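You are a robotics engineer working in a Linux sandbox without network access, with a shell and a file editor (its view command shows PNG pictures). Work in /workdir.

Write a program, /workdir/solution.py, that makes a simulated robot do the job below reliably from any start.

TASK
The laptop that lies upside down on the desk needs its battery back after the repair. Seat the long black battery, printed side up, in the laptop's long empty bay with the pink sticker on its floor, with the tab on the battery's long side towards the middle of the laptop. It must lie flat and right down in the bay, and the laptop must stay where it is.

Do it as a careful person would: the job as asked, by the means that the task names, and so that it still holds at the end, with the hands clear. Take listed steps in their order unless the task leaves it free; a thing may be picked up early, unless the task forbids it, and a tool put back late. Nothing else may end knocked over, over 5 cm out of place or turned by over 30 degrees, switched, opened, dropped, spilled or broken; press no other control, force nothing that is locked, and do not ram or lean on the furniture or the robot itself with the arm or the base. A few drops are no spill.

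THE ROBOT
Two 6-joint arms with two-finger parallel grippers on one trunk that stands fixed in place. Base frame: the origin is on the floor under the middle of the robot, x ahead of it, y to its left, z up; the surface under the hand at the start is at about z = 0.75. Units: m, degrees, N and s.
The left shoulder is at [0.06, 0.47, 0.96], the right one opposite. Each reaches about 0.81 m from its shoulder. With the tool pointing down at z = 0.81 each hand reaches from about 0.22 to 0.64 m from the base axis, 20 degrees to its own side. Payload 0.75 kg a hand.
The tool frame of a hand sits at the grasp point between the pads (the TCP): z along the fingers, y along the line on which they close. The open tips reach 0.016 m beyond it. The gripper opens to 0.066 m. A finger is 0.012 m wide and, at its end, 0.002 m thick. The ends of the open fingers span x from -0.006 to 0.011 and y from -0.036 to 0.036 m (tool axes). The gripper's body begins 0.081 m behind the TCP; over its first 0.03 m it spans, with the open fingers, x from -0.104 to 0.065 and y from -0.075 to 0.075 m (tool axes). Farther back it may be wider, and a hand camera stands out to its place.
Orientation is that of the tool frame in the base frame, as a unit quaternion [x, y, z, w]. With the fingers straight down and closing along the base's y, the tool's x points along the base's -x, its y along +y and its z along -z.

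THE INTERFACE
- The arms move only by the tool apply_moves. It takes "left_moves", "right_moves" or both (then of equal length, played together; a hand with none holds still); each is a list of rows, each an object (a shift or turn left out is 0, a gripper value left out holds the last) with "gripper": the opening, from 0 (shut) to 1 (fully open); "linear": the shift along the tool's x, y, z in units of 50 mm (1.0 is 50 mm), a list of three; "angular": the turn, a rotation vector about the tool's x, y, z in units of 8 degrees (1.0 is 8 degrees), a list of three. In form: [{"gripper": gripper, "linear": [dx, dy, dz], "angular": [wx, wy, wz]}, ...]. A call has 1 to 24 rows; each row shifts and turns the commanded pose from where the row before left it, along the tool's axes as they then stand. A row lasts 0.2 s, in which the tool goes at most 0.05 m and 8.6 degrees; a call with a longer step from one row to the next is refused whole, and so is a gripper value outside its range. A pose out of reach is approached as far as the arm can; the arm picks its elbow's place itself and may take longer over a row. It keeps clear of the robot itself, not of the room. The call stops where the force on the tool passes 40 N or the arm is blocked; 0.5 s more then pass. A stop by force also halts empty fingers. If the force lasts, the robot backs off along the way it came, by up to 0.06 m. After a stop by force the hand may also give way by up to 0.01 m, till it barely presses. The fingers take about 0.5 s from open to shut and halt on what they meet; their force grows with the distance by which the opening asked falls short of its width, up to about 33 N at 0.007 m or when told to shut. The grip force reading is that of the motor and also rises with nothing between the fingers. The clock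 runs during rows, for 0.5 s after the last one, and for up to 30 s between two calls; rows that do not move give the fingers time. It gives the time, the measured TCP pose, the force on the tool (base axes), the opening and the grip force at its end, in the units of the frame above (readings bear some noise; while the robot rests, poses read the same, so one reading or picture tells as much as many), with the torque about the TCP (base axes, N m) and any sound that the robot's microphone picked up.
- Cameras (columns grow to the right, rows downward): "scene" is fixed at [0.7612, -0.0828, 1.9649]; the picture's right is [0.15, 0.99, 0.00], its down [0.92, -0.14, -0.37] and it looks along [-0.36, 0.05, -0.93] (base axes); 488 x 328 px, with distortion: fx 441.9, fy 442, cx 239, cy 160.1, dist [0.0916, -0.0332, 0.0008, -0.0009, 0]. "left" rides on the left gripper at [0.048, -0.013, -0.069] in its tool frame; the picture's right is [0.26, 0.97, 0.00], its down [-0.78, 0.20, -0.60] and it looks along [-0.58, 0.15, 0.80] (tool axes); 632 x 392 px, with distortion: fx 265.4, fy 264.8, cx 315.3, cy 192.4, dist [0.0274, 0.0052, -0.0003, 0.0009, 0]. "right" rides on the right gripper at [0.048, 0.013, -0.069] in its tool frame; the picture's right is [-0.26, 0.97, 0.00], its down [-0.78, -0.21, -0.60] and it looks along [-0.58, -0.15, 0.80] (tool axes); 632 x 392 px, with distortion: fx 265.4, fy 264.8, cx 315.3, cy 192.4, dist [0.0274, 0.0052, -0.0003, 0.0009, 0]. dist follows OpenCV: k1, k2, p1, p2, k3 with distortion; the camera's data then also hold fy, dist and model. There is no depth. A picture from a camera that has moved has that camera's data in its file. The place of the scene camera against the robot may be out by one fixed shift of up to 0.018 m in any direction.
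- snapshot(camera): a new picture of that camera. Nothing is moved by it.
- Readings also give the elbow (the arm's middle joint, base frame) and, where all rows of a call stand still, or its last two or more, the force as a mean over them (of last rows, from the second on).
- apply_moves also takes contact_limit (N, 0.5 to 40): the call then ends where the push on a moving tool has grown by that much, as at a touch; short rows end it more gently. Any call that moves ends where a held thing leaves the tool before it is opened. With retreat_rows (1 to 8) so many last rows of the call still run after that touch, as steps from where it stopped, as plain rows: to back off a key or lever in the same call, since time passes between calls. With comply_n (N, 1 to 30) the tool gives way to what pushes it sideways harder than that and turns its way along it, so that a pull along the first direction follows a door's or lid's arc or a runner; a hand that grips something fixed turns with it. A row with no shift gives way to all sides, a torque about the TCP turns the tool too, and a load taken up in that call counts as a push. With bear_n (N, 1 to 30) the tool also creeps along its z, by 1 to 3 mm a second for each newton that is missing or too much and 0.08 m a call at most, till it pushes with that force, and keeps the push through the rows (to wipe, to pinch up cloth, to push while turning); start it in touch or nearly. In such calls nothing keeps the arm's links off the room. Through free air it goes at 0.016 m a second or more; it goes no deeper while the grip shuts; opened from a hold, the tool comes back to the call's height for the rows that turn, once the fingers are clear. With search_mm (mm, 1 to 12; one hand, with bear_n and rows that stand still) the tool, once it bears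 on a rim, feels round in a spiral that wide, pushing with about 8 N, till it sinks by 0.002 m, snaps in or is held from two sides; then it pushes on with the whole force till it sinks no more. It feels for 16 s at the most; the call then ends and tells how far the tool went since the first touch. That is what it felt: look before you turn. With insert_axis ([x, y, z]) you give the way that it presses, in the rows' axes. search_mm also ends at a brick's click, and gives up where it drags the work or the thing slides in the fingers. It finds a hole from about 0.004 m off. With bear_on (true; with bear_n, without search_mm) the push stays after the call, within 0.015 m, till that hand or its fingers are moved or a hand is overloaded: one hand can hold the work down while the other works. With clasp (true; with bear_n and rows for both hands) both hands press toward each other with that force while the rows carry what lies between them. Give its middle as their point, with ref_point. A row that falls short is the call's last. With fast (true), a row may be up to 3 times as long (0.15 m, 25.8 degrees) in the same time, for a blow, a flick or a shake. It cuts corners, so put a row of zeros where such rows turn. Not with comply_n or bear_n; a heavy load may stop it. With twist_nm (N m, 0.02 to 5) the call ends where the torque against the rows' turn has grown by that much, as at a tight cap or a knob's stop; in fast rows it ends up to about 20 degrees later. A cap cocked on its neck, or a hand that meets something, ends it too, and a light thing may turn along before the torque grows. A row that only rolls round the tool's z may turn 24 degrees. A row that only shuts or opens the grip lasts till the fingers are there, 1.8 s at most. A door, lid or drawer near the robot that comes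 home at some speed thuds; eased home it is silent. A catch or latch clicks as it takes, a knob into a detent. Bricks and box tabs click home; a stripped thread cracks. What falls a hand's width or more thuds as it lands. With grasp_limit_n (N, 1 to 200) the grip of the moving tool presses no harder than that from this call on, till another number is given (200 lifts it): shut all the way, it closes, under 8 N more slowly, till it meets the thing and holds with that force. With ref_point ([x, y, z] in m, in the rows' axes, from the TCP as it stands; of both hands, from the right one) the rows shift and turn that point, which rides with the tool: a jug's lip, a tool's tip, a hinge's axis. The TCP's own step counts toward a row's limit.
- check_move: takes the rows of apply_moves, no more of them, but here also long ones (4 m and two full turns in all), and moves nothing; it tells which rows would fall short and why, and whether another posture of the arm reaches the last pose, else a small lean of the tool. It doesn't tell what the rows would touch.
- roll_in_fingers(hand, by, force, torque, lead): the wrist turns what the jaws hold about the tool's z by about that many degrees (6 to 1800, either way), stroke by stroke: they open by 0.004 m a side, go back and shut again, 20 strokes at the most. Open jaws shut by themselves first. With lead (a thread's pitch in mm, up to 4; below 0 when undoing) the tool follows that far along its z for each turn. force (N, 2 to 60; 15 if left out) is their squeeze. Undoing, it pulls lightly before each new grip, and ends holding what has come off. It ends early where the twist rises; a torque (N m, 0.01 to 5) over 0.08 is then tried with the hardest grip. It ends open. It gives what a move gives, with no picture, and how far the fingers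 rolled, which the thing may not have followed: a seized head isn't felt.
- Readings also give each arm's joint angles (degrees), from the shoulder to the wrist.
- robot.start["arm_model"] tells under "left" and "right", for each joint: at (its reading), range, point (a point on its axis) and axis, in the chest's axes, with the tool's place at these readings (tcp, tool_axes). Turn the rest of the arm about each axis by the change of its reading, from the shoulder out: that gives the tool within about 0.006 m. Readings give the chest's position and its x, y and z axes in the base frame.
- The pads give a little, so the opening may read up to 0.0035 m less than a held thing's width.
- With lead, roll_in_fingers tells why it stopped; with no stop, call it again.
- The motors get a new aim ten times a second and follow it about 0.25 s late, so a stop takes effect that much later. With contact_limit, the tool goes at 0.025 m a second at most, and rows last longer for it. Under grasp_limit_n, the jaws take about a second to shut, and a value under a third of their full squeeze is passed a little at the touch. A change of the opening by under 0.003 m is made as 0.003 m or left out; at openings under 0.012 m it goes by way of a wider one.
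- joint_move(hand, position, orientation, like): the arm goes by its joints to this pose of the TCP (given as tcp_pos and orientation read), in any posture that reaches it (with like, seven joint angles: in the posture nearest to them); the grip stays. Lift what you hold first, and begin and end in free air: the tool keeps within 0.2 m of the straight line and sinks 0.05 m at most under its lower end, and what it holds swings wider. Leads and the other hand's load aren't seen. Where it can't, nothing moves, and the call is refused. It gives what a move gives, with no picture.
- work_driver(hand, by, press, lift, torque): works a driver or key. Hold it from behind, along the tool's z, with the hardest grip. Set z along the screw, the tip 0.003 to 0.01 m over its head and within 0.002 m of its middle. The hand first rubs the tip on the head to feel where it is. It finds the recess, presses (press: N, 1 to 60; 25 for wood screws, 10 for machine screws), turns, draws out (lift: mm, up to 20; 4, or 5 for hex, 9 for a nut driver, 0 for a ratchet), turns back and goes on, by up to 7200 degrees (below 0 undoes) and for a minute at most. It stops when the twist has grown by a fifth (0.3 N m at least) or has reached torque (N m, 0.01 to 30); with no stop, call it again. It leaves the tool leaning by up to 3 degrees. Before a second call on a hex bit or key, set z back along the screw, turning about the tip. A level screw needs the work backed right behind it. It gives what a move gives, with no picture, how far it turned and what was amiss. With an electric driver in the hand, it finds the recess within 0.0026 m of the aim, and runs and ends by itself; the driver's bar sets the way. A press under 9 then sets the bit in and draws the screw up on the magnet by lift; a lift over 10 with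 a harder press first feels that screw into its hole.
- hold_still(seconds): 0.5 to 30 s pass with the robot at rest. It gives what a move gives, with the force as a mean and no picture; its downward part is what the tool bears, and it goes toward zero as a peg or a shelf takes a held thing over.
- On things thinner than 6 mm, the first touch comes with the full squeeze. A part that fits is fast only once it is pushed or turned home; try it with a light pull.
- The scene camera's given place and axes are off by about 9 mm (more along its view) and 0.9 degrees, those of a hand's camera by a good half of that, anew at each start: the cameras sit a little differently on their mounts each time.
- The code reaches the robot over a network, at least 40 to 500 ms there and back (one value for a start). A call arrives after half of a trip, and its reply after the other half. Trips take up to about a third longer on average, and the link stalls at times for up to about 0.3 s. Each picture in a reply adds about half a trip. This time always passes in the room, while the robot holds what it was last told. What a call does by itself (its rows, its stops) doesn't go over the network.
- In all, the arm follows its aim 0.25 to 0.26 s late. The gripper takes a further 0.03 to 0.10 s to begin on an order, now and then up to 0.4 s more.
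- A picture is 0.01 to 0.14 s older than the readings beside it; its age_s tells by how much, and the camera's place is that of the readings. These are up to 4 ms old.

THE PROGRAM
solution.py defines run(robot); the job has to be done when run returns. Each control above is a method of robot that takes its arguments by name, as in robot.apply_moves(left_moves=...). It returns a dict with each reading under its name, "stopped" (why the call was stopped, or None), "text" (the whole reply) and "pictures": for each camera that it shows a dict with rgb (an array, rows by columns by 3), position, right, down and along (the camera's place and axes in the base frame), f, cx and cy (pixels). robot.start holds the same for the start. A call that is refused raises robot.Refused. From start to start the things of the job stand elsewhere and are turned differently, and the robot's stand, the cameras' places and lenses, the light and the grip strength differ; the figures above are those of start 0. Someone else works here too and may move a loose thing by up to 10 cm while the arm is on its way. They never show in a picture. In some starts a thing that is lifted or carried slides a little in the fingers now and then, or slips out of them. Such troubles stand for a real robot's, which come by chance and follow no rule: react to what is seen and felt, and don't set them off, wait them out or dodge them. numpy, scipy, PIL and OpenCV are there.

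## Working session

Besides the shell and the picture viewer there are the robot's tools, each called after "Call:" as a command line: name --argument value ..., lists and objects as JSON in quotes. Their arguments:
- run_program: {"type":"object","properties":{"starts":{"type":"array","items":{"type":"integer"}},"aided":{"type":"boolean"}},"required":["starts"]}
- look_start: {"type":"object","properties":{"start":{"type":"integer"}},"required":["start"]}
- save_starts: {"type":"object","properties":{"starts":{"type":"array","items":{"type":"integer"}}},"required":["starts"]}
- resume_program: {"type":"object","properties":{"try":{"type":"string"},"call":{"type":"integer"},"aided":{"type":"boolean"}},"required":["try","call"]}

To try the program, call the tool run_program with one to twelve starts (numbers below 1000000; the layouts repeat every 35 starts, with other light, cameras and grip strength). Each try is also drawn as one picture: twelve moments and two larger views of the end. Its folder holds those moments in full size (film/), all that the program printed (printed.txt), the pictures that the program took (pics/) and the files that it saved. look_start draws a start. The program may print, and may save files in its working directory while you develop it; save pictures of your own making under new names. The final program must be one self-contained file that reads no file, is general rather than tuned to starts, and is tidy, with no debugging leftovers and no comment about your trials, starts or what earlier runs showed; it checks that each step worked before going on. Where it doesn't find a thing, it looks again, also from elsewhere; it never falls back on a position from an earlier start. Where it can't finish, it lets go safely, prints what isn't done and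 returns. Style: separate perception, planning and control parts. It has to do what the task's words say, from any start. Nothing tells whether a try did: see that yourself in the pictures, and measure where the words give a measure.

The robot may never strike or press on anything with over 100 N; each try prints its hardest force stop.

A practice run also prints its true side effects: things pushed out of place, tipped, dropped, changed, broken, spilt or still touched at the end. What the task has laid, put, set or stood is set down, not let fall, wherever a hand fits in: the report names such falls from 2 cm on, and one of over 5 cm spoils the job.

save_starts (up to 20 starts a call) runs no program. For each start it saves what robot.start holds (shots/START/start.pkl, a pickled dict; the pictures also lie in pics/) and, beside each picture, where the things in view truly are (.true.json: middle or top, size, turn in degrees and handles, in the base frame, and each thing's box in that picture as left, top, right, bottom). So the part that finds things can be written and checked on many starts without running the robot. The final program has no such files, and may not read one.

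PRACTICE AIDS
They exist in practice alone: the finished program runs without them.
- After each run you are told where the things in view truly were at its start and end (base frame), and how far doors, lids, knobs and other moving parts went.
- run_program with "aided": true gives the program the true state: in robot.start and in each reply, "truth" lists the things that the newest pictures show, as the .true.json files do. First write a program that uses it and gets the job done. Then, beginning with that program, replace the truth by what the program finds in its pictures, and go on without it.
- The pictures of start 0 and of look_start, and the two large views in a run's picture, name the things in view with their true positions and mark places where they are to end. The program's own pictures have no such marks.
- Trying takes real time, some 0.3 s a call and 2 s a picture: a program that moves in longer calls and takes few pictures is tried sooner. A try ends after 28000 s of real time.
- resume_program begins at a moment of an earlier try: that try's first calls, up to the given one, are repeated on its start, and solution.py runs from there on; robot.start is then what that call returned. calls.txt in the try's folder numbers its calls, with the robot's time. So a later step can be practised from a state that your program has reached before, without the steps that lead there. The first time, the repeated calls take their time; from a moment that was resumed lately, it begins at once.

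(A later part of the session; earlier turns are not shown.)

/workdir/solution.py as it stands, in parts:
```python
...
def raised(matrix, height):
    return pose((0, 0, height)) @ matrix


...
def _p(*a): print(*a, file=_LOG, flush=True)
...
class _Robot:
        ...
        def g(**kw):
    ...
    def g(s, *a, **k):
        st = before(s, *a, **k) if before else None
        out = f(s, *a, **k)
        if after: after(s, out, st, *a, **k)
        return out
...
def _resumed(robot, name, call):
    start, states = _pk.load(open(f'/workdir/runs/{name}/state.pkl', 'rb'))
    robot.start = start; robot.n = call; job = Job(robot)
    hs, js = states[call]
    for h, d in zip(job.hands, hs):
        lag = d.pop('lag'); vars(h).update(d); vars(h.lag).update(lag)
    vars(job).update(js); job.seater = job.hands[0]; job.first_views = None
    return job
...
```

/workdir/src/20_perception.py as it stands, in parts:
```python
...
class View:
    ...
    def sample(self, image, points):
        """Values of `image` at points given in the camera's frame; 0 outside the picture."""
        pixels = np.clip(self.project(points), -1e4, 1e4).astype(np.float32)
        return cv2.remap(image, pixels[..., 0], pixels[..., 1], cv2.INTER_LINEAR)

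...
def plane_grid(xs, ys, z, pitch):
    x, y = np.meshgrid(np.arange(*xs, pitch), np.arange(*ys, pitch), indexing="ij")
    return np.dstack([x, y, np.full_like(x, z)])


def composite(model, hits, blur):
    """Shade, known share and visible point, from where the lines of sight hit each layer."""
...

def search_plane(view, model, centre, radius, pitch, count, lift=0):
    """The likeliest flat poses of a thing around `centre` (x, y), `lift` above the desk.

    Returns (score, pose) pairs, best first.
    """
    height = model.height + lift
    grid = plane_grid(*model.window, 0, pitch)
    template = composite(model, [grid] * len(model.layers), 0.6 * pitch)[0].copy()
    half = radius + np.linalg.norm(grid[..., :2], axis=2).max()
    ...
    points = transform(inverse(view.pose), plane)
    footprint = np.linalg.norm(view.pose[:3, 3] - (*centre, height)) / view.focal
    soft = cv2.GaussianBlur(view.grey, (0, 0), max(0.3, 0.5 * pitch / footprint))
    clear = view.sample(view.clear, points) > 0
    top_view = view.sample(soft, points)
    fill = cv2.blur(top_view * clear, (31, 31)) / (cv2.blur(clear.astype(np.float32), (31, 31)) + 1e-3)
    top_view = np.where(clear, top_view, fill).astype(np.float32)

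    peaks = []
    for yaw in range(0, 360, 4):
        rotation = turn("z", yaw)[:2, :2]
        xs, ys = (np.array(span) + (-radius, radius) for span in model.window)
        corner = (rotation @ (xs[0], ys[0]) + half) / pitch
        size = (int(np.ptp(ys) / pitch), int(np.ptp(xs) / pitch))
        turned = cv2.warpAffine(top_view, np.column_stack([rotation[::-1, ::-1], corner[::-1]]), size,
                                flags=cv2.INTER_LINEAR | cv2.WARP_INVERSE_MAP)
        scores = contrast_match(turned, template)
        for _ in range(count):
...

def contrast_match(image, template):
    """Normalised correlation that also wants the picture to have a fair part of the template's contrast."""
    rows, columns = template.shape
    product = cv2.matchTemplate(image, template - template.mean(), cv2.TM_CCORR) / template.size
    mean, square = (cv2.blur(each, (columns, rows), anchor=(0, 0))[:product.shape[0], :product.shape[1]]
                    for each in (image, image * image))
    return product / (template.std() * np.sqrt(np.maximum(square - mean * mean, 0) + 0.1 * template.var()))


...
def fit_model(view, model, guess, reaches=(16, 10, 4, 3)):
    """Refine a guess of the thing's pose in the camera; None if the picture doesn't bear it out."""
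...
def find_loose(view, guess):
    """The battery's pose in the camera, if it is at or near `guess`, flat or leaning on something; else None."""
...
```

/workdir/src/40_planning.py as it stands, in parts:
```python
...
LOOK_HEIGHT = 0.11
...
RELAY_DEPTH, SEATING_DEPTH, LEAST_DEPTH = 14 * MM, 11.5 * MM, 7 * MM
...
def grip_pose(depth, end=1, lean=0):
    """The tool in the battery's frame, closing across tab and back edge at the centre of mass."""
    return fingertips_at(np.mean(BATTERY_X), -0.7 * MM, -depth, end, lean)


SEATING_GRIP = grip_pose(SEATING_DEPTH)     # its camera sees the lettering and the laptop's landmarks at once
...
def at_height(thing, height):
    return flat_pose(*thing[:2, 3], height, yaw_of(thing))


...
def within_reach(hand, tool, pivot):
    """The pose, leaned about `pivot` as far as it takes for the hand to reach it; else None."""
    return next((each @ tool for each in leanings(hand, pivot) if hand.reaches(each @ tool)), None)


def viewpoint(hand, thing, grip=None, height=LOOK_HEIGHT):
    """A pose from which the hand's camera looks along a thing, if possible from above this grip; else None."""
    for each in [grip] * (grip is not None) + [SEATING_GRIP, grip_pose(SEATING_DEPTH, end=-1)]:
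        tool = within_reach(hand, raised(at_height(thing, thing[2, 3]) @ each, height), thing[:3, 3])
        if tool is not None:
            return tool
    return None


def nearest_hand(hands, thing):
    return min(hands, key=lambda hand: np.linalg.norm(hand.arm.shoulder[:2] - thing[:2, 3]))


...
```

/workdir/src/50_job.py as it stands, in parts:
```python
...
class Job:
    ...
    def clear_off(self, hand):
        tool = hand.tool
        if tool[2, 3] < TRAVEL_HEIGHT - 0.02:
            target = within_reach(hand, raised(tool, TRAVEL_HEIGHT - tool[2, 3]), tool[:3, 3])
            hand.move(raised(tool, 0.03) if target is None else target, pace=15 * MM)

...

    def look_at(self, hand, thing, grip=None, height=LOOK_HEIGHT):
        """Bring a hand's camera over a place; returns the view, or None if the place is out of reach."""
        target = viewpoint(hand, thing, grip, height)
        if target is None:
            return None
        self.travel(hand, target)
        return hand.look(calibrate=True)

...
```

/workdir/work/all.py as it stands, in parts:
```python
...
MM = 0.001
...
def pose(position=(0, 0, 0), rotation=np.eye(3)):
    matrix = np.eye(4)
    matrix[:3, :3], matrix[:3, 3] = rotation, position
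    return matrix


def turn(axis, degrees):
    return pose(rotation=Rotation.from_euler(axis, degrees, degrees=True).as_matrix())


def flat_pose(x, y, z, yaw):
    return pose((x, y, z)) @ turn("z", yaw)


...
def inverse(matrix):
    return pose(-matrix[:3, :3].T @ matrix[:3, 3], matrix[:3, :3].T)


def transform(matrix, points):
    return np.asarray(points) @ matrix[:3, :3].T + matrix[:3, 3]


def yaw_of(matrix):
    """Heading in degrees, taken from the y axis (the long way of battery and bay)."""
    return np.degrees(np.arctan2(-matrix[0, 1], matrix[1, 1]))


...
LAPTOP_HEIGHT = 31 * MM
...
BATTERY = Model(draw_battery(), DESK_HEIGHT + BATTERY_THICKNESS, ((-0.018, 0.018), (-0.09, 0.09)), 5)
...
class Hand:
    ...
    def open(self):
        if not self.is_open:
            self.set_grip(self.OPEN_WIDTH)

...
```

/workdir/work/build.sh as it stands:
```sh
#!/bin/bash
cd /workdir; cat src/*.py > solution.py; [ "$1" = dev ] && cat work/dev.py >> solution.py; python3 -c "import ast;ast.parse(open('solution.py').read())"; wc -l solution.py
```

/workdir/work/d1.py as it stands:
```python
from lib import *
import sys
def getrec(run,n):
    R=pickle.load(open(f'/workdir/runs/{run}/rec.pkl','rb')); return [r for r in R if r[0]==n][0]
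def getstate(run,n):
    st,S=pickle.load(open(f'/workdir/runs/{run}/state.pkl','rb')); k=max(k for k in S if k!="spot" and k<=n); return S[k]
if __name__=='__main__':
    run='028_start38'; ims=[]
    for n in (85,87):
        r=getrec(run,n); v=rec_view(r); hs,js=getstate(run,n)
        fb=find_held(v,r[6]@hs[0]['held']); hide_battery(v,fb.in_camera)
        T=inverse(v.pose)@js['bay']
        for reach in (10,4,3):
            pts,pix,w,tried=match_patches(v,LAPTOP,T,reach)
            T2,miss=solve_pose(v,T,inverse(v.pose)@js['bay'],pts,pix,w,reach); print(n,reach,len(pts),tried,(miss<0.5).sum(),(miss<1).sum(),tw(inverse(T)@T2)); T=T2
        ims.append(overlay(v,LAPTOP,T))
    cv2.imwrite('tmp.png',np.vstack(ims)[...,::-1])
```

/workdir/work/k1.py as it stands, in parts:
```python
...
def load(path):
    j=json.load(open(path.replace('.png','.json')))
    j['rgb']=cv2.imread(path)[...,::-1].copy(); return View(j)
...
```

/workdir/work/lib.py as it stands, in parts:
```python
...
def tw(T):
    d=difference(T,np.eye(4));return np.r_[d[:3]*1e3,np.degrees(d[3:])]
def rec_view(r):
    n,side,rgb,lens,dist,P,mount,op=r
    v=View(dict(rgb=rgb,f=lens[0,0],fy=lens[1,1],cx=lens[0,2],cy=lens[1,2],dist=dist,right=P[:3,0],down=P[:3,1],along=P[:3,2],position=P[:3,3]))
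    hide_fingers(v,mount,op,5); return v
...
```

```bash
cd /workdir; sed -n 120,200p runs/030_start37/dev.txt | cut -c1-200; cd work; cat > d4.py <<'E'
from d1 import *
R=pickle.load(open('/workdir/runs/030_start37/rec.pkl','rb'))
print([(r[0],r[1]) for r in R][:40])
ims=[(255*(r[2]/255.)**0.6).astype(np.uint8) for r in R if 125<r[0]<160][:4]
cv2.imwrite('tmp.png',np.vstack([np.hstack(ims[:2]),np.hstack(ims[2:4])])[...,::-1])
E
python3 d4.py
```

```text
 #62 l to [396.6  27.6 815.8] miss [-0.4 -4.9  3.5 -0.6 -0.1 -0.3] F [19.2, -25.4, -7.5] lag [-0.3  2.6] [ 0.1 -1.1  0.1  0.8  0.2] t 109.5
   truth [('battery', [0.397, 0.023, 0.808], -128.0, 1), ('laptop', [0.57, 0.167, 0.771], -90.0, 0)]
     fit B 104 0.89 [ 0.  -0.  -0.  -0.   0.1  0. ]
 #63 held [-1.6  0.1 -1.9 -0.1 -0.7  0.1] 0.0557
     fit L 0 0.0 None
     fit L 25 0.83 [-2.9  4.4  0.2 -2.7  1.6 -0.6]
   BAY True [479.3 134.4 781. ] -0.0 ENTRY [ -83.8 -105.5   -8.     5.8  -10.3  -37.5] [148.7 140.7   5.6  14.9]
== DROP 0.18 [ -85.5 -105.5   28.3    2.5   -0.7  -37.8]
 #64 grip 66 0.0658 0.0
!! SETBACK dropped on purpose
== recover
 #65 l to [397.2  22.7 860. ] miss [-0.6  1.3 -2.6  0.1 -0.1 -0. ] F [-1.0, 1.7, -8.0] lag [-0.3  2.4] [ 0.1 -0.5 -0.   0.4  0.2] t 113.5
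== find_battery
 #66 l to [395.4  22.2 924. ] miss [-1.8 -1.9 -1.7  0.2 -0.2 -0.3] F [-1.3, 0.9, -7.8] lag [-0.3  2.5] [ 0.3 -0.5 -0.2  0.3  0.3] t 114.7
   truth [('battery', [0.394, 0.026, 0.777], -120.0, 14), ('laptop', [0.57, 0.167, 0.771], -90.0, 0)]
     fit B 0 0.0 None
     fit B 0 0.0 None
     fit B 0 0.0 None
     fit B 0 0.0 None
     fit B 0 0.0 None
     fit B 0 0.0 None
     fit B 0 0.0 None
     fit B 0 0.0 None
     fit B 2 0.09 None
     fit B 0 0.0 None
     fit B 0 0.0 None
     fit B 0 0.0 None
     fit B 0 0.0 None
     fit B 0 0.0 None
     fit B 0 0.0 None
     fit B 0 0.0 None
     fit B 0 0.0 None
     fit B 0 0.0 None
     fit B 0 0.0 None
     fit B 0 0.0 None
     fit B 0 0.0 None
     fit B 0 0.0 None
     fit B 0 0.0 None
     fit B 0 0.0 None
     fit B 0 0.0 None
     fit B 0 0.0 None
     fit B 0 0.0 None
     fit B 0 0.0 None
     fit B 0 0.0 None
     fit B 0 0.0 None
     fit B 0 0.0 None
     fit B 0 0.0 None
     fit B 1 0.04 None
     fit B 0 0.0 None
     fit B 0 0.0 None
     fit B 0 0.0 None
     fit B 0 0.0 None
     fit B 0 0.0 None
     fit B 0 0.0 None
     fit B 0 0.0 None
     fit B 0 0.0 None
     fit B 0 0.0 None
     fit B 0 0.0 None
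     fit B 0 0.0 None
     fit B 0 0.0 None
 #67 bat False misread [-7.7  2.8 -2.1] mount [ 0.3 -2.7  0.6]
 #69 l to [330.  432.5 990. ] miss [-0.4 -0.9  6.2 -1.1 -2.1 -0.5] F [14.6, -2.0, 1.9] lag [-0.3  1.7] [ 0.  -0.2  0.3 -0.2 -0.4] t 125.1
   truth [('battery', [0.394, 0.026, 0.777], -120.0, 14), ('laptop', [0.57, 0.167, 0.771], -90.0, 0)]
 #72 l to [397.6   4.8 882.7] miss [ 0.9  5.5 -0.   0.7  0.2  0.8] F [-18.5, 24.7, -3.4] lag [-0.6  1.7] [-0.2  0.4  0.2 -0.1 -0.1] t 132.5
   truth [('battery', [0.394, 0.026, 0.777], -120.0, 14), ('laptop', [0.57, 0.167, 0.771], -90.0, 0)]
     fit B 0 0.0 None
     fit B 0 0.0 None
     fit B 0 0.0 None
     fit B 0 0.0 None
     fit B 0 0.0 None
     fit B 0 0.0 None
     fit B 0 0.0 None
     fit B 0 0.0 None
     fit B 0 0.0 None
     fit B 0 0.0 None
     fit B 0 0.0 None
     fit B 0 0.0 None
     fit B 0 0.0 None
     fit B 0 0.0 None
     fit B 0 0.0 None
     fit B 0 0.0 None
[(3, 'left'), (5, 'left'), (16, 'left'), (20, 'right'), (22, 'right'), (24, 'right'), (26, 'right'), (29, 'right'), (31, 'right'), (33, 'right'), (35, 'right'), (37, 'right'), (40, 'right'), (43, 'right'), (50, 'left'), (52, 'left'), (54, 'left'), (56, 'left'), (60, 'left'), (63, 'left'), (67, 'left'), (73, 'left'), (75, 'left'), (78, 'right'), (81, 'left'), (84, 'right'), (87, 'left'), (90, 'right'), (93, 'left'), (96, 'left'), (100, 'right'), (105, 'left'), (107, 'left'), (110, 'right'), (113, 'left'), (116, 'right'), (119, 'left'), (122, 'right'), (125, 'left'), (128, 'left')]
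```

View /workdir/work/tmp.png

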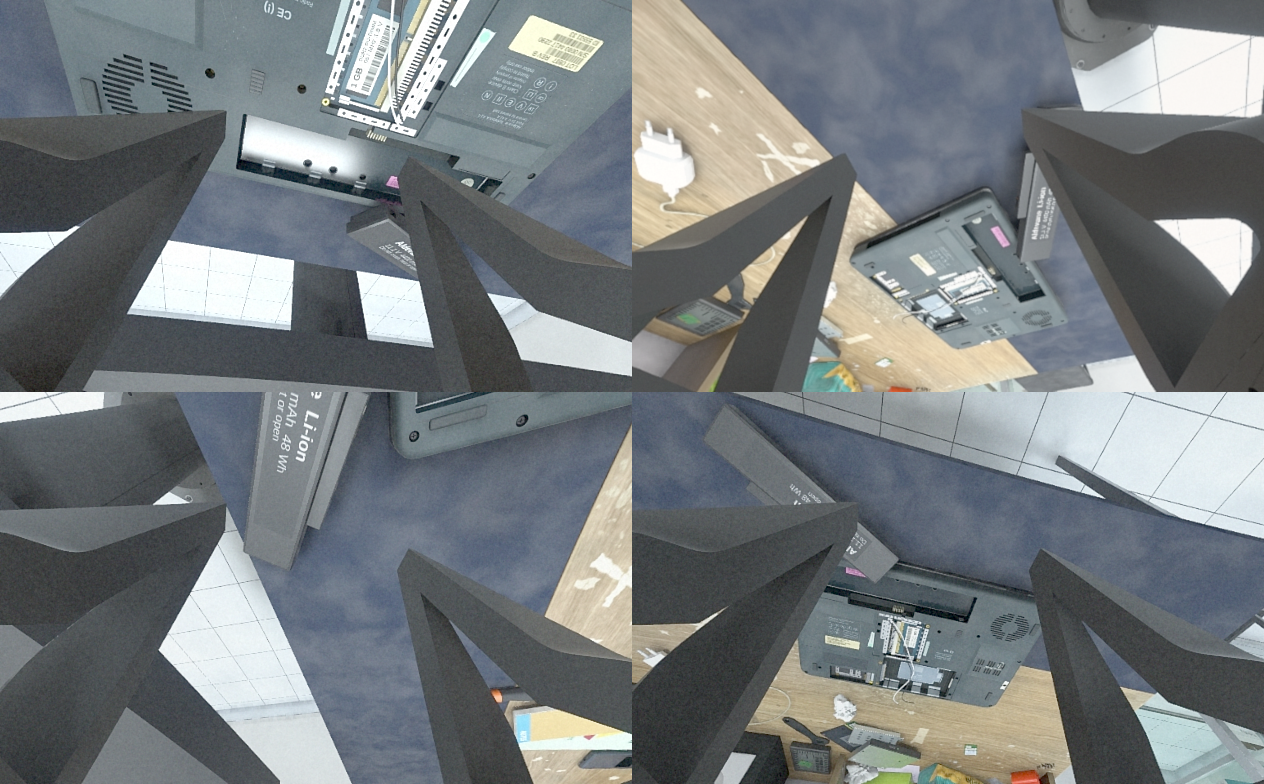

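```bash
cd /workdir/work; cat > d4.py <<'E'
from d1 import *
R=pickle.load(open('/workdir/runs/030_start37/rec.pkl','rb'))
ims=[(255*(r[2]/255.)**0.6).astype(np.uint8) for r in R if r[0] in (63,67,73,75)][:4]
cv2.imwrite('tmp.png',np.vstack([np.hstack(ims[:2]),np.hstack(ims[2:4])])[...,::-1])
hs,js=getstate('030_start37',66)
print(tw(js['battery']))
r=getrec('030_start37',67); v=rec_view(r)
for lift in (0, LAPTOP_HEIGHT / 2, LAPTOP_HEIGHT):
    for s,T in search_plane(v,BATTERY,js['battery'][:2,3],0.14,1.5*MM,4,lift): print(lift,round(s,2),tw(T))
E
python3 d4.py
```

```text
[393.73  28.95 809.31   2.55  -0.66 -37.83]
0 0.48 [294.13 123.74 768.     0.     0.   136.  ]
0 0.47 [426.3   69.96 768.     0.     0.   152.  ]
0 0.46 [ 253.73  145.96  768.     -0.     -0.   -176.  ]
0 0.45 [517.67  29.96 768.     0.     0.   104.  ]
0.0155 0.48 [303.73 120.73 783.5    0.     0.   136.  ]
0.0155 0.47 [427.    71.28 783.5    0.     0.   152.  ]
0.0155 0.46 [269.41  89.77 783.5    0.     0.    84.  ]
0.0155 0.46 [254.73 144.95 783.5    0.     0.   180.  ]
0.031 0.49 [313.03 117.08 799.     0.     0.   132.  ]
0.031 0.47 [427.7   72.61 799.     0.     0.   152.  ]
0.031 0.47 [284.32  88.21 799.     0.     0.    84.  ]
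0.031 0.45 [ 269.21  141.01  799.     -0.     -0.   -168.  ]
```

View /workdir/work/tmp.png

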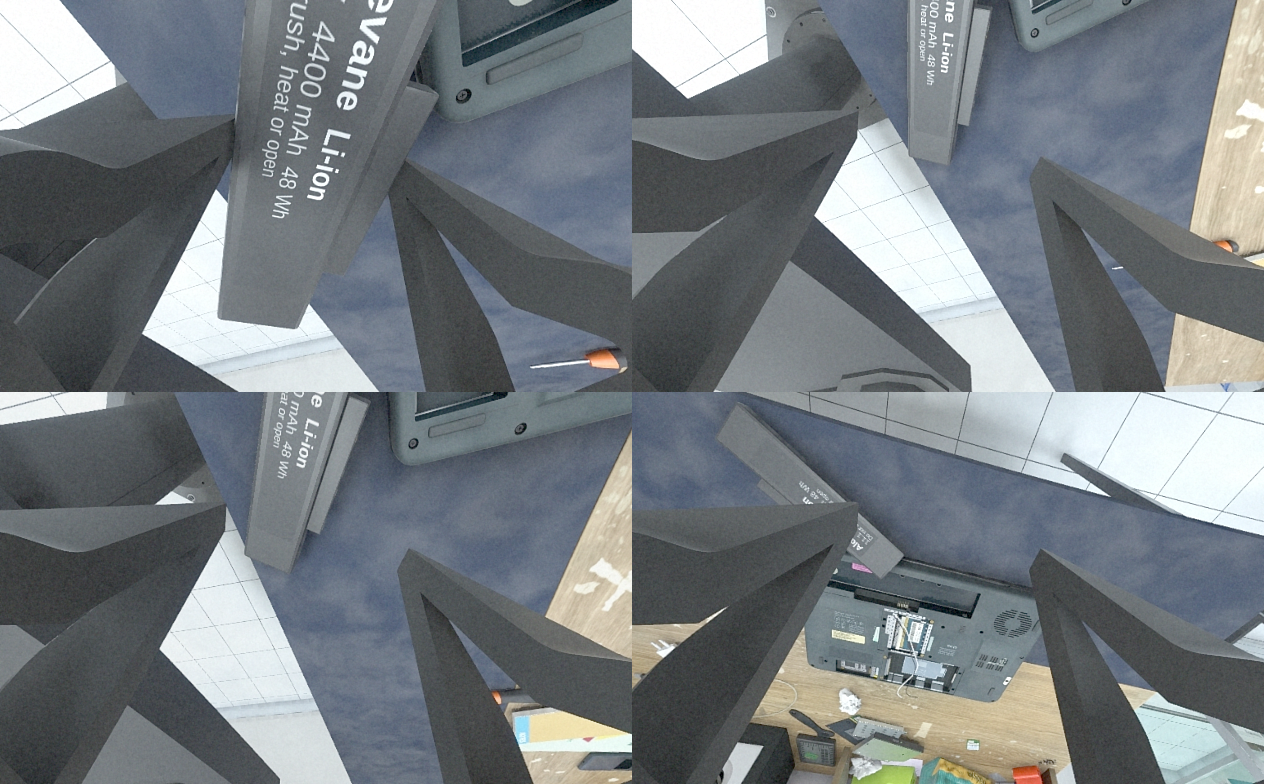

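```bash
cd /workdir
python3 - <<'E'
p='src/20_perception.py'; s=open(p).read()
old=s[s.index('def search_plane('):s.index('    peaks = []\n')]
new='''def drawing_of(model, pitch, margin=0):
    """The model's window as seen from straight above."""
    grid = plane_grid(*(np.add(span, (-margin, margin)) for span in model.window), 0, pitch)
    return composite(model, [grid] * len(model.layers), 0.6 * pitch)[0].copy()


def softened(view, point, pitch):
    """The picture, blurred to suit a grid of this pitch around a point in the base frame."""
    footprint = np.linalg.norm(view.pose[:3, 3] - point) / view.focal
    return cv2.GaussianBlur(view.grey, (0, 0), max(0.3, 0.5 * pitch / footprint))


def rectified(view, image, plane):
    """The picture on a grid of points in the base frame, with what is hidden filled in from around it."""
    points = transform(inverse(view.pose), plane)
    shade, clear = np.moveaxis(view.sample(np.dstack([image, view.clear]), points), 2, 0)
    clear = (clear > 0.99).astype(np.float32)
    fill = cv2.blur(shade * clear, (31, 31)) / (cv2.blur(clear, (31, 31)) + 1e-3)
    return np.where(clear, shade, fill)


def search_plane(view, model, centre, radius, pitch, count, lift=0):
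    """The likeliest flat poses of a thing around `centre` (x, y), `lift` above the desk.

    Returns (score, pose) pairs, best first.
    """
    height, template = model.height + lift, drawing_of(model, pitch)
    half = radius + np.linalg.norm(np.abs(model.window).max(1))
    plane = plane_grid((centre[0] - half, centre[0] + half), (centre[1] - half, centre[1] + half), height, pitch)
    top_view = rectified(view, softened(view, (*centre, height), pitch), plane)

'''
s=s.replace(old,new)
old=s[s.index('def contrast_match('):s.index('def contrast_match(')+len('def contrast_match(')]
new='''def search_leaning(view, rough, radius=0.045, pitch=1.5 * MM):
    """The best matching pose of a battery near `rough`, lying any way up to a steep lean; with its score."""
    template, image = drawing_of(BATTERY, pitch), softened(view, rough[:3, 3], pitch)
    grid = plane_grid(*(np.add(span, (-radius, radius)) for span in BATTERY.window), 0, pitch).astype(np.float32)
    peaks = []
    for lift, yaw, slope, roll in product((0.008, 0.026), range(-18, 19, 6), range(-12, 13, 6), range(-36, 37, 18)):
        plane = (flat_pose(*rough[:2, 3], BATTERY.height + lift, yaw_of(rough) + yaw)
                 @ turn("x", slope) @ turn("y", roll))
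        scores = contrast_match(rectified(view, image, transform(plane, grid)), template)
        _, score, _, (column, row) = cv2.minMaxLoc(scores)
        peaks.append((score, plane @ pose((row * pitch - radius, column * pitch - radius, 0))))
    return sorted(peaks, key=lambda peak: -peak[0])


def contrast_match('''
s=s.replace(old,new)
open(p,'w').write(s)
E
cd work; cat > d5.py <<'E'
from d1 import *
import lib
run='030_start37'
R=pickle.load(open(f'/workdir/runs/{run}/rec.pkl','rb'))
hs,js=getstate(run,66); g=js['battery']
for r in R:
    if r[0]<66 or r[0]>100: continue
    v=rec_view(r); t=time.time(); P=search_leaning(v,g); t=time.time()-t
    print(r[0],r[1],tw(inverse(v.pose)@g)[:3],round(t,1))
    for s,T in P[:3]:
        f=fit_model(v,BATTERY,inverse(v.pose)@T)
        print('    ',round(s,2),tw(T),None if f is None else tw(v.pose@f))
E
python3 d5.py
```

```text
67 left [ -3.3  -77.78 172.75] 0.4
     0.45 [398.3   -8.93 753.85  19.44  32.55 -21.13] None
     0.44 [398.67  -8.17 757.64  13.79  34.   -23.08] None
     0.43 [377.25   8.01 768.57   7.66 -20.34 -27.42] None
73 left [ -8.48 -61.54 135.39] 0.4
     0.43 [390.46  -5.34 787.14  11.8   -2.71 -25.75] None
     0.43 [397.66 -10.25 753.54  19.44  32.55 -21.13] None
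     0.43 [374.05   1.41 767.01   7.66 -20.34 -27.42] None
75 left [-151.46  -69.05  255.03] 0.4
     0.4 [381.17  60.07 785.98   3.3   19.46 -56.26] None
     0.39 [377.76  57.32 806.81  16.55  14.14 -29.58] None
     0.37 [375.34   7.4  782.05  -2.78  18.84 -20.6 ] None
78 right [203.72 -73.3  239.88] 0.4
     0.36 [383.09  16.23 778.52  -3.35  22.01 -51.12] None
     0.34 [382.21  15.3  779.74 -11.23   5.22 -49.66] None
     0.34 [381.56  15.5  778.02   4.76  38.77 -51.75] None
81 left [-125.23 -176.88  159.38] 0.4
     0.44 [414.71  69.21 771.59   6.23  35.63 -19.18] None
     0.44 [420.02  66.06 762.53   0.49  36.64 -21.05] None
     0.43 [411.57  69.98 770.37  -2.78  18.84 -20.6 ] None
84 right [ 163.25 -185.68  151.23] 0.5
     0.49 [451.5   44.98 784.42  11.8   -2.71 -25.75] None
     0.49 [450.58  43.08 794.     0.     0.   -25.84] None
     0.48 [453.74  49.61 789.3   -5.9    1.35 -25.82] None
87 left [-104.42  -24.38  270.26] 0.4
     0.51 [395.12  41.64 777.13   7.66 -20.34 -27.42] [394.17  38.48 770.65   6.82 -16.78 -30.28]
     0.5 [392.08  40.51 776.94   5.84  -1.67 -31.81] [393.65  38.4  772.44   7.3   -5.85 -30.03]
     0.5 [392.75  38.87 772.4   -4.35 -36.69 -32.64] None
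90 right [ -17.4  -264.39   99.23] 0.4
     0.0 [332.31  31.27 759.48 -27.96 -27.15 -49.99] None
     0.0 [330.88  38.03 771.75 -19.62 -10.66 -53.28] None
     0.0 [332.04  41.47 785.36 -11.03   5.85 -55.63] None
93 left [   9.71 -220.1   128.15] 0.4
     0.27 [385.65  91.89 771.3   -5.78   1.98 -37.81] None
     0.27 [388.71  92.24 780.25  -5.55  21.24 -39.28] None
     0.27 [385.8   92.09 776.     0.     0.   -37.84] None
96 left [116.15 104.81 251.59] 0.4
     0.47 [408.89  37.34 781.1    2.78 -18.84 -20.6 ] None
     0.46 [396.13  31.12 776.88  -8.12 -35.38 -24.98] None
     0.46 [420.21  47.69 787.82   8.68 -19.83 -21.49] None
100 right [123.34  14.32 304.14] 0.4
     0.5 [398.1   17.05 796.44   0.8  -19.18 -32.49] [397.6   20.02 795.49   0.62 -16.28 -34.19]
     0.48 [394.73  16.29 794.85   5.55 -21.24 -39.28] [398.04  24.55 790.01   2.14 -17.91 -34.93]
     0.47 [397.84  19.33 796.78  -5.   -17.53 -31.58] [397.12  14.21 802.25  -1.46 -15.96 -33.21]
```

```bash
cd /workdir; python3 - <<'E'
p='src/40_planning.py'; s=open(p).read()
old=s[s.index('def viewpoint('):s.index('def nearest_hand(')]
new='''def viewpoint(hand, thing, grip=None, height=LOOK_HEIGHT, back=0):
    """A pose from which the hand's camera looks along a thing, if possible from above this grip; else None.

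    The camera looks in under the hand, so it takes in more of the thing when it is drawn `back`.
    """
    for each in [grip] * (grip is not None) + [SEATING_GRIP, grip_pose(SEATING_DEPTH, end=-1)]:
        above = raised(at_height(thing, thing[2, 3]) @ each, height)
        tool = within_reach(hand, above @ pose((back, 0, 0)), thing[:3, 3])
        if tool is not None:
            return tool
    return None


'''
s=s.replace(old,new); open(p,'w').write(s)
p='src/50_job.py'; s=open(p).read()
s=s.replace('''    def look_at(self, hand, thing, grip=None, height=LOOK_HEIGHT):
        """Bring a hand's camera over a place; returns the view, or None if the place is out of reach."""
        target = viewpoint(hand, thing, grip, height)
''','''    def look_at(self, hand, thing, grip=None, height=LOOK_HEIGHT, back=0):
        """Bring a hand's camera over a place; returns the view, or None if the place is out of reach."""
        target = viewpoint(hand, thing, grip, height, back)
''')
open(p,'w').write(s)
E
cat > work/exp14.py <<'E'
def experiment(r):
    job=_resumed(r,RUN,CALL); hand=job.seater; g=job.battery
    job.clear_off(hand)
    for dx,dy,yaw,h,back in [(0,0,0,.11,.05),(.03,0,15,.11,.05),(-.03,0,-15,.11,.05),(0,-.03,0,.11,.05),(0,.03,0,.11,.05),(0,0,0,.11,.08),(0,0,0,.08,.05),(0,0,0,.14,.06),(0,0,0,.19,.08),(0,0,180,.11,.05),(0,0,180,.19,.08)]:
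        T=g@flat_pose(dx,dy,0,yaw)
        v=job.look_at(hand,T,None,h,back); _p('VIEW',r.n,dx,dy,yaw,h,back,v is not None)
E
work/build.sh dev; (echo "RUN,CALL='030_start37',65"; cat work/exp14.py) >> solution.py; grep -n '^== \|SETBACK' runs/028_start38/dev.txt | sed -n 20,50p; grep -n 'grip 66' runs/028_start38/dev.txt | tail -5
```

```text
1650 solution.py
159:== hook_in
173:!! SETBACK the laptop went out of sight
174:== recover
176:== lay_down
185:== find_battery
190:== pick_up
206:!! SETBACK the battery slipped out of the fingers
207:== recover
210:== find_battery
216:== pick_up
239:== hook_in
242:!! SETBACK the battery slipped out of the fingers
243:== recover
246:== find_battery
252:== pick_up
263:!! SETBACK the battery went out of sight
264:== recover
266:== find_battery
322:!! SETBACK the battery wasn't found
323:== recover
324:== find_battery
380:!! SETBACK the battery wasn't found
381:== recover
382:== find_battery
392:== pick_up
401:!! SETBACK the battery went out of sight
402:== recover
404:== find_battery
409:== pick_up
418:!! SETBACK the battery went out of sight
419:== recover
130: #69 grip 66 0.066 0.1
183: #93 grip 66 0.0657 0.1
208: #105 grip 66 0.066 0.0
244: #122 grip 66 0.0657 0.0
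538: #266 grip 66 0.066 0.1
```

Call:
resume_program --try "030_start37" --call 65 --aided true

```text
start 37: the program ran to its end; ended at 141 s after 23 calls; force stops 0; side effects: battery latch was changed; picture: runs/031_start37/film.png
truly, at the start (base frame, m): laptop battery middle [0.433, -0.12, 0.759], turned 23.0 degrees; battery bay top [0.48, 0.128, 0.766], turned -90.0 degrees; battery lock slider middle [0.511, 0.225, 0.777], slid to 0.0 (shut 0.0, open 0.006); memory clip on the battery side middle [0.53, 0.17, 0.777], slid to 0.0 (shut 0.0, open 0.004); blue memory module middle [0.565, 0.16, 0.775], turned -90.0 degrees; laptop middle [0.57, 0.168, 0.771], turned -90.0 degrees; laptop lid middle [0.57, 0.167, 0.754], turned to -0.0 degrees (shut 0.0, open 130.0); cross head screwdriver middle [0.574, -0.35, 0.758], turned -90.0 degrees; white antenna wire middle [0.624, 0.162, 0.782]; black antenna wire middle [0.628, 0.165, 0.782]; usb charger middle [0.754, -0.238, 0.764], turned 124.0 degrees; white usb plug middle [0.792, -0.213, 0.764], turned 124.0 degrees
truly, at the end (base frame, m): laptop battery middle [0.394, 0.026, 0.777], turned -120.0 degrees; battery bay top [0.48, 0.127, 0.766], turned -90.0 degrees; blue memory module middle [0.565, 0.159, 0.775], turned -90.0 degrees; cross head screwdriver middle [0.574, -0.35, 0.758], turned -90.0 degrees; battery lock slider middle [0.517, 0.225, 0.777], slid to 0.006 (shut 0.0, open 0.006); laptop lid middle [0.57, 0.167, 0.754], turned to -0.0 degrees (shut 0.0, open 130.0); laptop middle [0.57, 0.167, 0.771], turned -90.0 degrees; white antenna wire middle [0.624, 0.162, 0.782]; black antenna wire middle [0.629, 0.165, 0.782]; brown notebook cover middle [0.686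, -0.435, 0.765], turned to -0.0 degrees (shut 0.0, open 180.0); brown notebook middle [0.686, -0.435, 0.761], turned -78.0 degrees
truly, parts that move: battery lock slider slides from 0 (shut) to 6 (open) mm: 0 at the start, 0 to 6 on the way, 6 at the end; memory clip on the battery side slides from 0 (shut) to 4 (open) mm: 0 at the start, 0 to 0 on the way, 0 at the end; laptop lid turns from 0 (shut) to 130 (open) degrees: -0 at the start, -0 to -0 on the way, -0 at the end; brown notebook cover turns from 0 (shut) to 180 (open) degrees: -0 at the start, -0 to -0 on the way, -0 at the end; green notebook cover turns from 0 (shut) to 180 (open) degrees: -0 at the start, -0 to -0 on the way, -0 at the end; memory clip on the disk side slides from 0 (shut) to 4 (open) mm: 0 at the start, 0 to 0 on the way, 0 at the end
```

```bash
cd /workdir; grep VIEW runs/031_start37/dev.txt; cd work; cat > d5.py <<'E'
from d1 import *
import lib
run='031_start37'
R=pickle.load(open(f'/workdir/runs/{run}/rec.pkl','rb'))
hs,js=getstate('030_start37',66); g=js['battery']
ims=[cv2.resize((255*(r[2]/255.)**0.6).astype(np.uint8),None,fx=.6,fy=.6,interpolation=cv2.INTER_AREA) for r in R]
ims+= [ims[0]*0]*(12-len(ims))
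cv2.imwrite('tmp.png',np.vstack([np.hstack(ims[i:i+4]) for i in (0,4,8)])[...,::-1])
for r in R:
    v=rec_view(r); t=time.time(); P=search_leaning(v,g); t=time.time()-t
    f=find_loose(v,g)
    print(r[0],r[1],tw(inverse(v.pose)@g)[:3],round(t,1),'old',None if f is None else tw(v.pose@f), [(round(s,2),tw(T)[[0,1,5]]) for s,T in search_plane(v,BATTERY,g[:2,3],0.14,1.5*MM,2,0.015)])
    for s,T in P[:2]:
        f=fit_model(v,BATTERY,inverse(v.pose)@T)
        print('    ',round(s,2),tw(T),None if f is None else tw(v.pose@f))
E
python3 d5.py
```

```text
VIEW 67 0 0 0 0.11 0.05 True
VIEW 69 0.03 0 15 0.11 0.05 True
VIEW 71 -0.03 0 -15 0.11 0.05 True
VIEW 73 0 -0.03 0 0.11 0.05 True
VIEW 75 0 0.03 0 0.11 0.05 True
VIEW 77 0 0 0 0.11 0.08 True
VIEW 79 0 0 0 0.08 0.05 True
VIEW 81 0 0 0 0.14 0.06 True
VIEW 83 0 0 0 0.19 0.08 True
VIEW 86 0 0 180 0.11 0.05 True
VIEW 88 0 0 180 0.19 0.08 True
67 left [-16.48 -39.47 203.27] 0.4 old [390.5   34.88 770.49   4.7  -10.26 -29.69] [(0.62, array([392.6 ,  37.47, -28.  ])), (0.48, array([446.63, 105.01, 152.  ]))]
     0.76 [391.02  38.1  774.98   6.62 -20.81 -33.35] [391.4   36.07 773.81   6.04 -15.28 -30.21]
     0.73 [390.16  36.72 774.17   0.8  -19.18 -32.49] [391.33  35.98 773.57   5.8  -15.22 -30.17]
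69 left [-39.68 -47.82 193.36] 0.4 old [390.77  35.73 771.94   5.1  -12.3  -29.95] [(0.64, array([392.6 ,  37.47, -28.  ])), (0.5, array([442.72, 104.56, 156.  ]))]
     0.79 [391.02  38.1  774.98   6.62 -20.81 -33.35] [391.37  36.43 774.22   6.23 -15.16 -30.33]
     0.75 [390.16  36.72 774.17   0.8  -19.18 -32.49] [391.33  36.38 774.07   6.09 -15.06 -30.29]
71 left [  7.46 -41.9  211.68] 0.4 old [390.53  35.43 770.75   4.61  -9.79 -29.81] [(0.66, array([392.6 ,  37.47, -28.  ])), (0.49, array([251.02,  58.81, -72.  ]))]
     0.77 [391.02  38.1  774.98   6.62 -20.81 -33.35] [391.38  36.68 773.99   6.22 -15.16 -30.29]
     0.75 [390.16  36.72 774.17   0.8  -19.18 -32.49] [391.28  36.53 773.57   5.9  -14.99 -30.24]
73 left [ -8.13 -56.52 181.86] 0.4 old [390.63  36.15 773.97   4.81 -12.47 -30.09] [(0.58, array([391.9 ,  36.15, -28.  ])), (0.49, array([432.63,  81.88, 152.  ]))]
     0.61 [390.25  36.86 774.67   6.62 -20.81 -33.35] [390.96  36.55 775.51   6.06 -15.23 -30.39]
     0.6 [390.16  36.72 774.17   0.8  -19.18 -32.49] [390.9   36.48 775.24   5.74 -15.13 -30.35]
75 left [-24.5  -22.06 226.44] 0.4 old [389.33  33.33 766.35   4.56  -6.53 -29.49] [(0.54, array([396.12,  44.1 , -28.  ])), (0.47, array([473.73, 119.45, 180.  ]))]
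     0.75 [391.02  38.1  774.98   6.62 -20.81 -33.35] [391.48  36.29 772.54   5.89 -15.46 -30.28]
     0.72 [392.5   38.34 777.56  11.69  -3.33 -31.73] [391.13  35.83 771.57   6.13 -12.85 -30.06]
77 left [-24.85 -16.72 220.37] 0.4 old [390.53  34.98 770.6    5.65 -12.   -29.94] [(0.51, array([397.45,  43.39, -28.  ])), (0.47, array([473.73, 119.45, 180.  ]))]
     0.76 [391.02  38.1  774.98   6.62 -20.81 -33.35] [391.42  36.12 773.1    6.3  -15.   -30.24]
     0.72 [392.5   38.34 777.56  11.69  -3.33 -31.73] [391.13  35.76 772.25   6.38 -13.32 -30.12]
79 left [-19.31 -18.29 181.68] 0.4 old [390.66  34.88 773.51   6.17 -13.92 -30.19] [(0.5, array([400.26,  48.69, -28.  ])), (0.48, array([331.96, 170.6 , 176.  ]))]
     0.74 [390.25  36.86 774.67   6.62 -20.81 -33.35] [390.8   35.08 773.94   6.39 -14.69 -30.29]
     0.68 [390.96  35.85 776.94  11.69  -3.33 -31.73] [390.75  35.01 773.76   6.43 -14.09 -30.25]
81 left [-18.2  -48.75 231.33] 0.4 old [390.54  35.72 768.4    3.68  -6.51 -29.42] [(0.65, array([393.31,  38.8 , -28.  ])), (0.47, array([488.97, 104.96, 160.  ]))]
     0.77 [391.8   39.35 775.29   6.62 -20.81 -33.35] [392.06  37.71 774.02   6.37 -15.38 -30.33]
     0.73 [390.95  37.98 774.32   0.8  -19.18 -32.49] [391.91  37.51 773.47   5.92 -15.01 -30.24]
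83 left [-26.03 -66.74 288.11] 0.4 old [391.39  35.79 762.95   4.46  -5.55 -30.12] [(0.69, array([394.01,  40.12, -28.  ])), (0.48, array([268.16, 147.95, 100.  ]))]
     0.78 [393.34  41.84 775.92   6.62 -20.81 -33.35] [393.3   39.77 773.24   6.57 -15.97 -30.52]
     0.77 [392.78  41.63 778.18  11.69  -3.33 -31.73] [393.02  39.18 771.77   8.28  -9.16 -30.01]
86 left [-18.32 -34.4  191.07] 0.4 old [390.68  37.68 780.38   7.69 -11.9  -30.05] [(0.71, array([390.57,  36.85, -28.  ])), (0.45, array([531.85, 142.33,  -8.  ]))]
     0.74 [391.41  41.43 775.15   6.62 -20.81 -33.35] [390.89  38.12 779.18   7.5  -15.46 -30.44]
     0.69 [391.23  39.13 777.56  11.69  -3.33 -31.73] [391.28  38.73 777.78   9.46 -11.91 -30.09]
88 left [-24.51 -64.15 280.81] 0.4 old [389.8   40.45 791.22   4.98  -2.86 -30.29] [(0.74, array([392.56,  45.  , -32.  ])), (0.48, array([487.73,  98.95,   0.  ]))]
     0.79 [393.73  45.17 776.09   6.62 -20.81 -33.35] [392.86  43.58 780.02   6.61 -18.6  -30.91]
     0.79 [394.48  46.38 774.8    0.8  -19.18 -32.49] [391.79  42.45 783.78   4.3  -18.32 -30.87]
```

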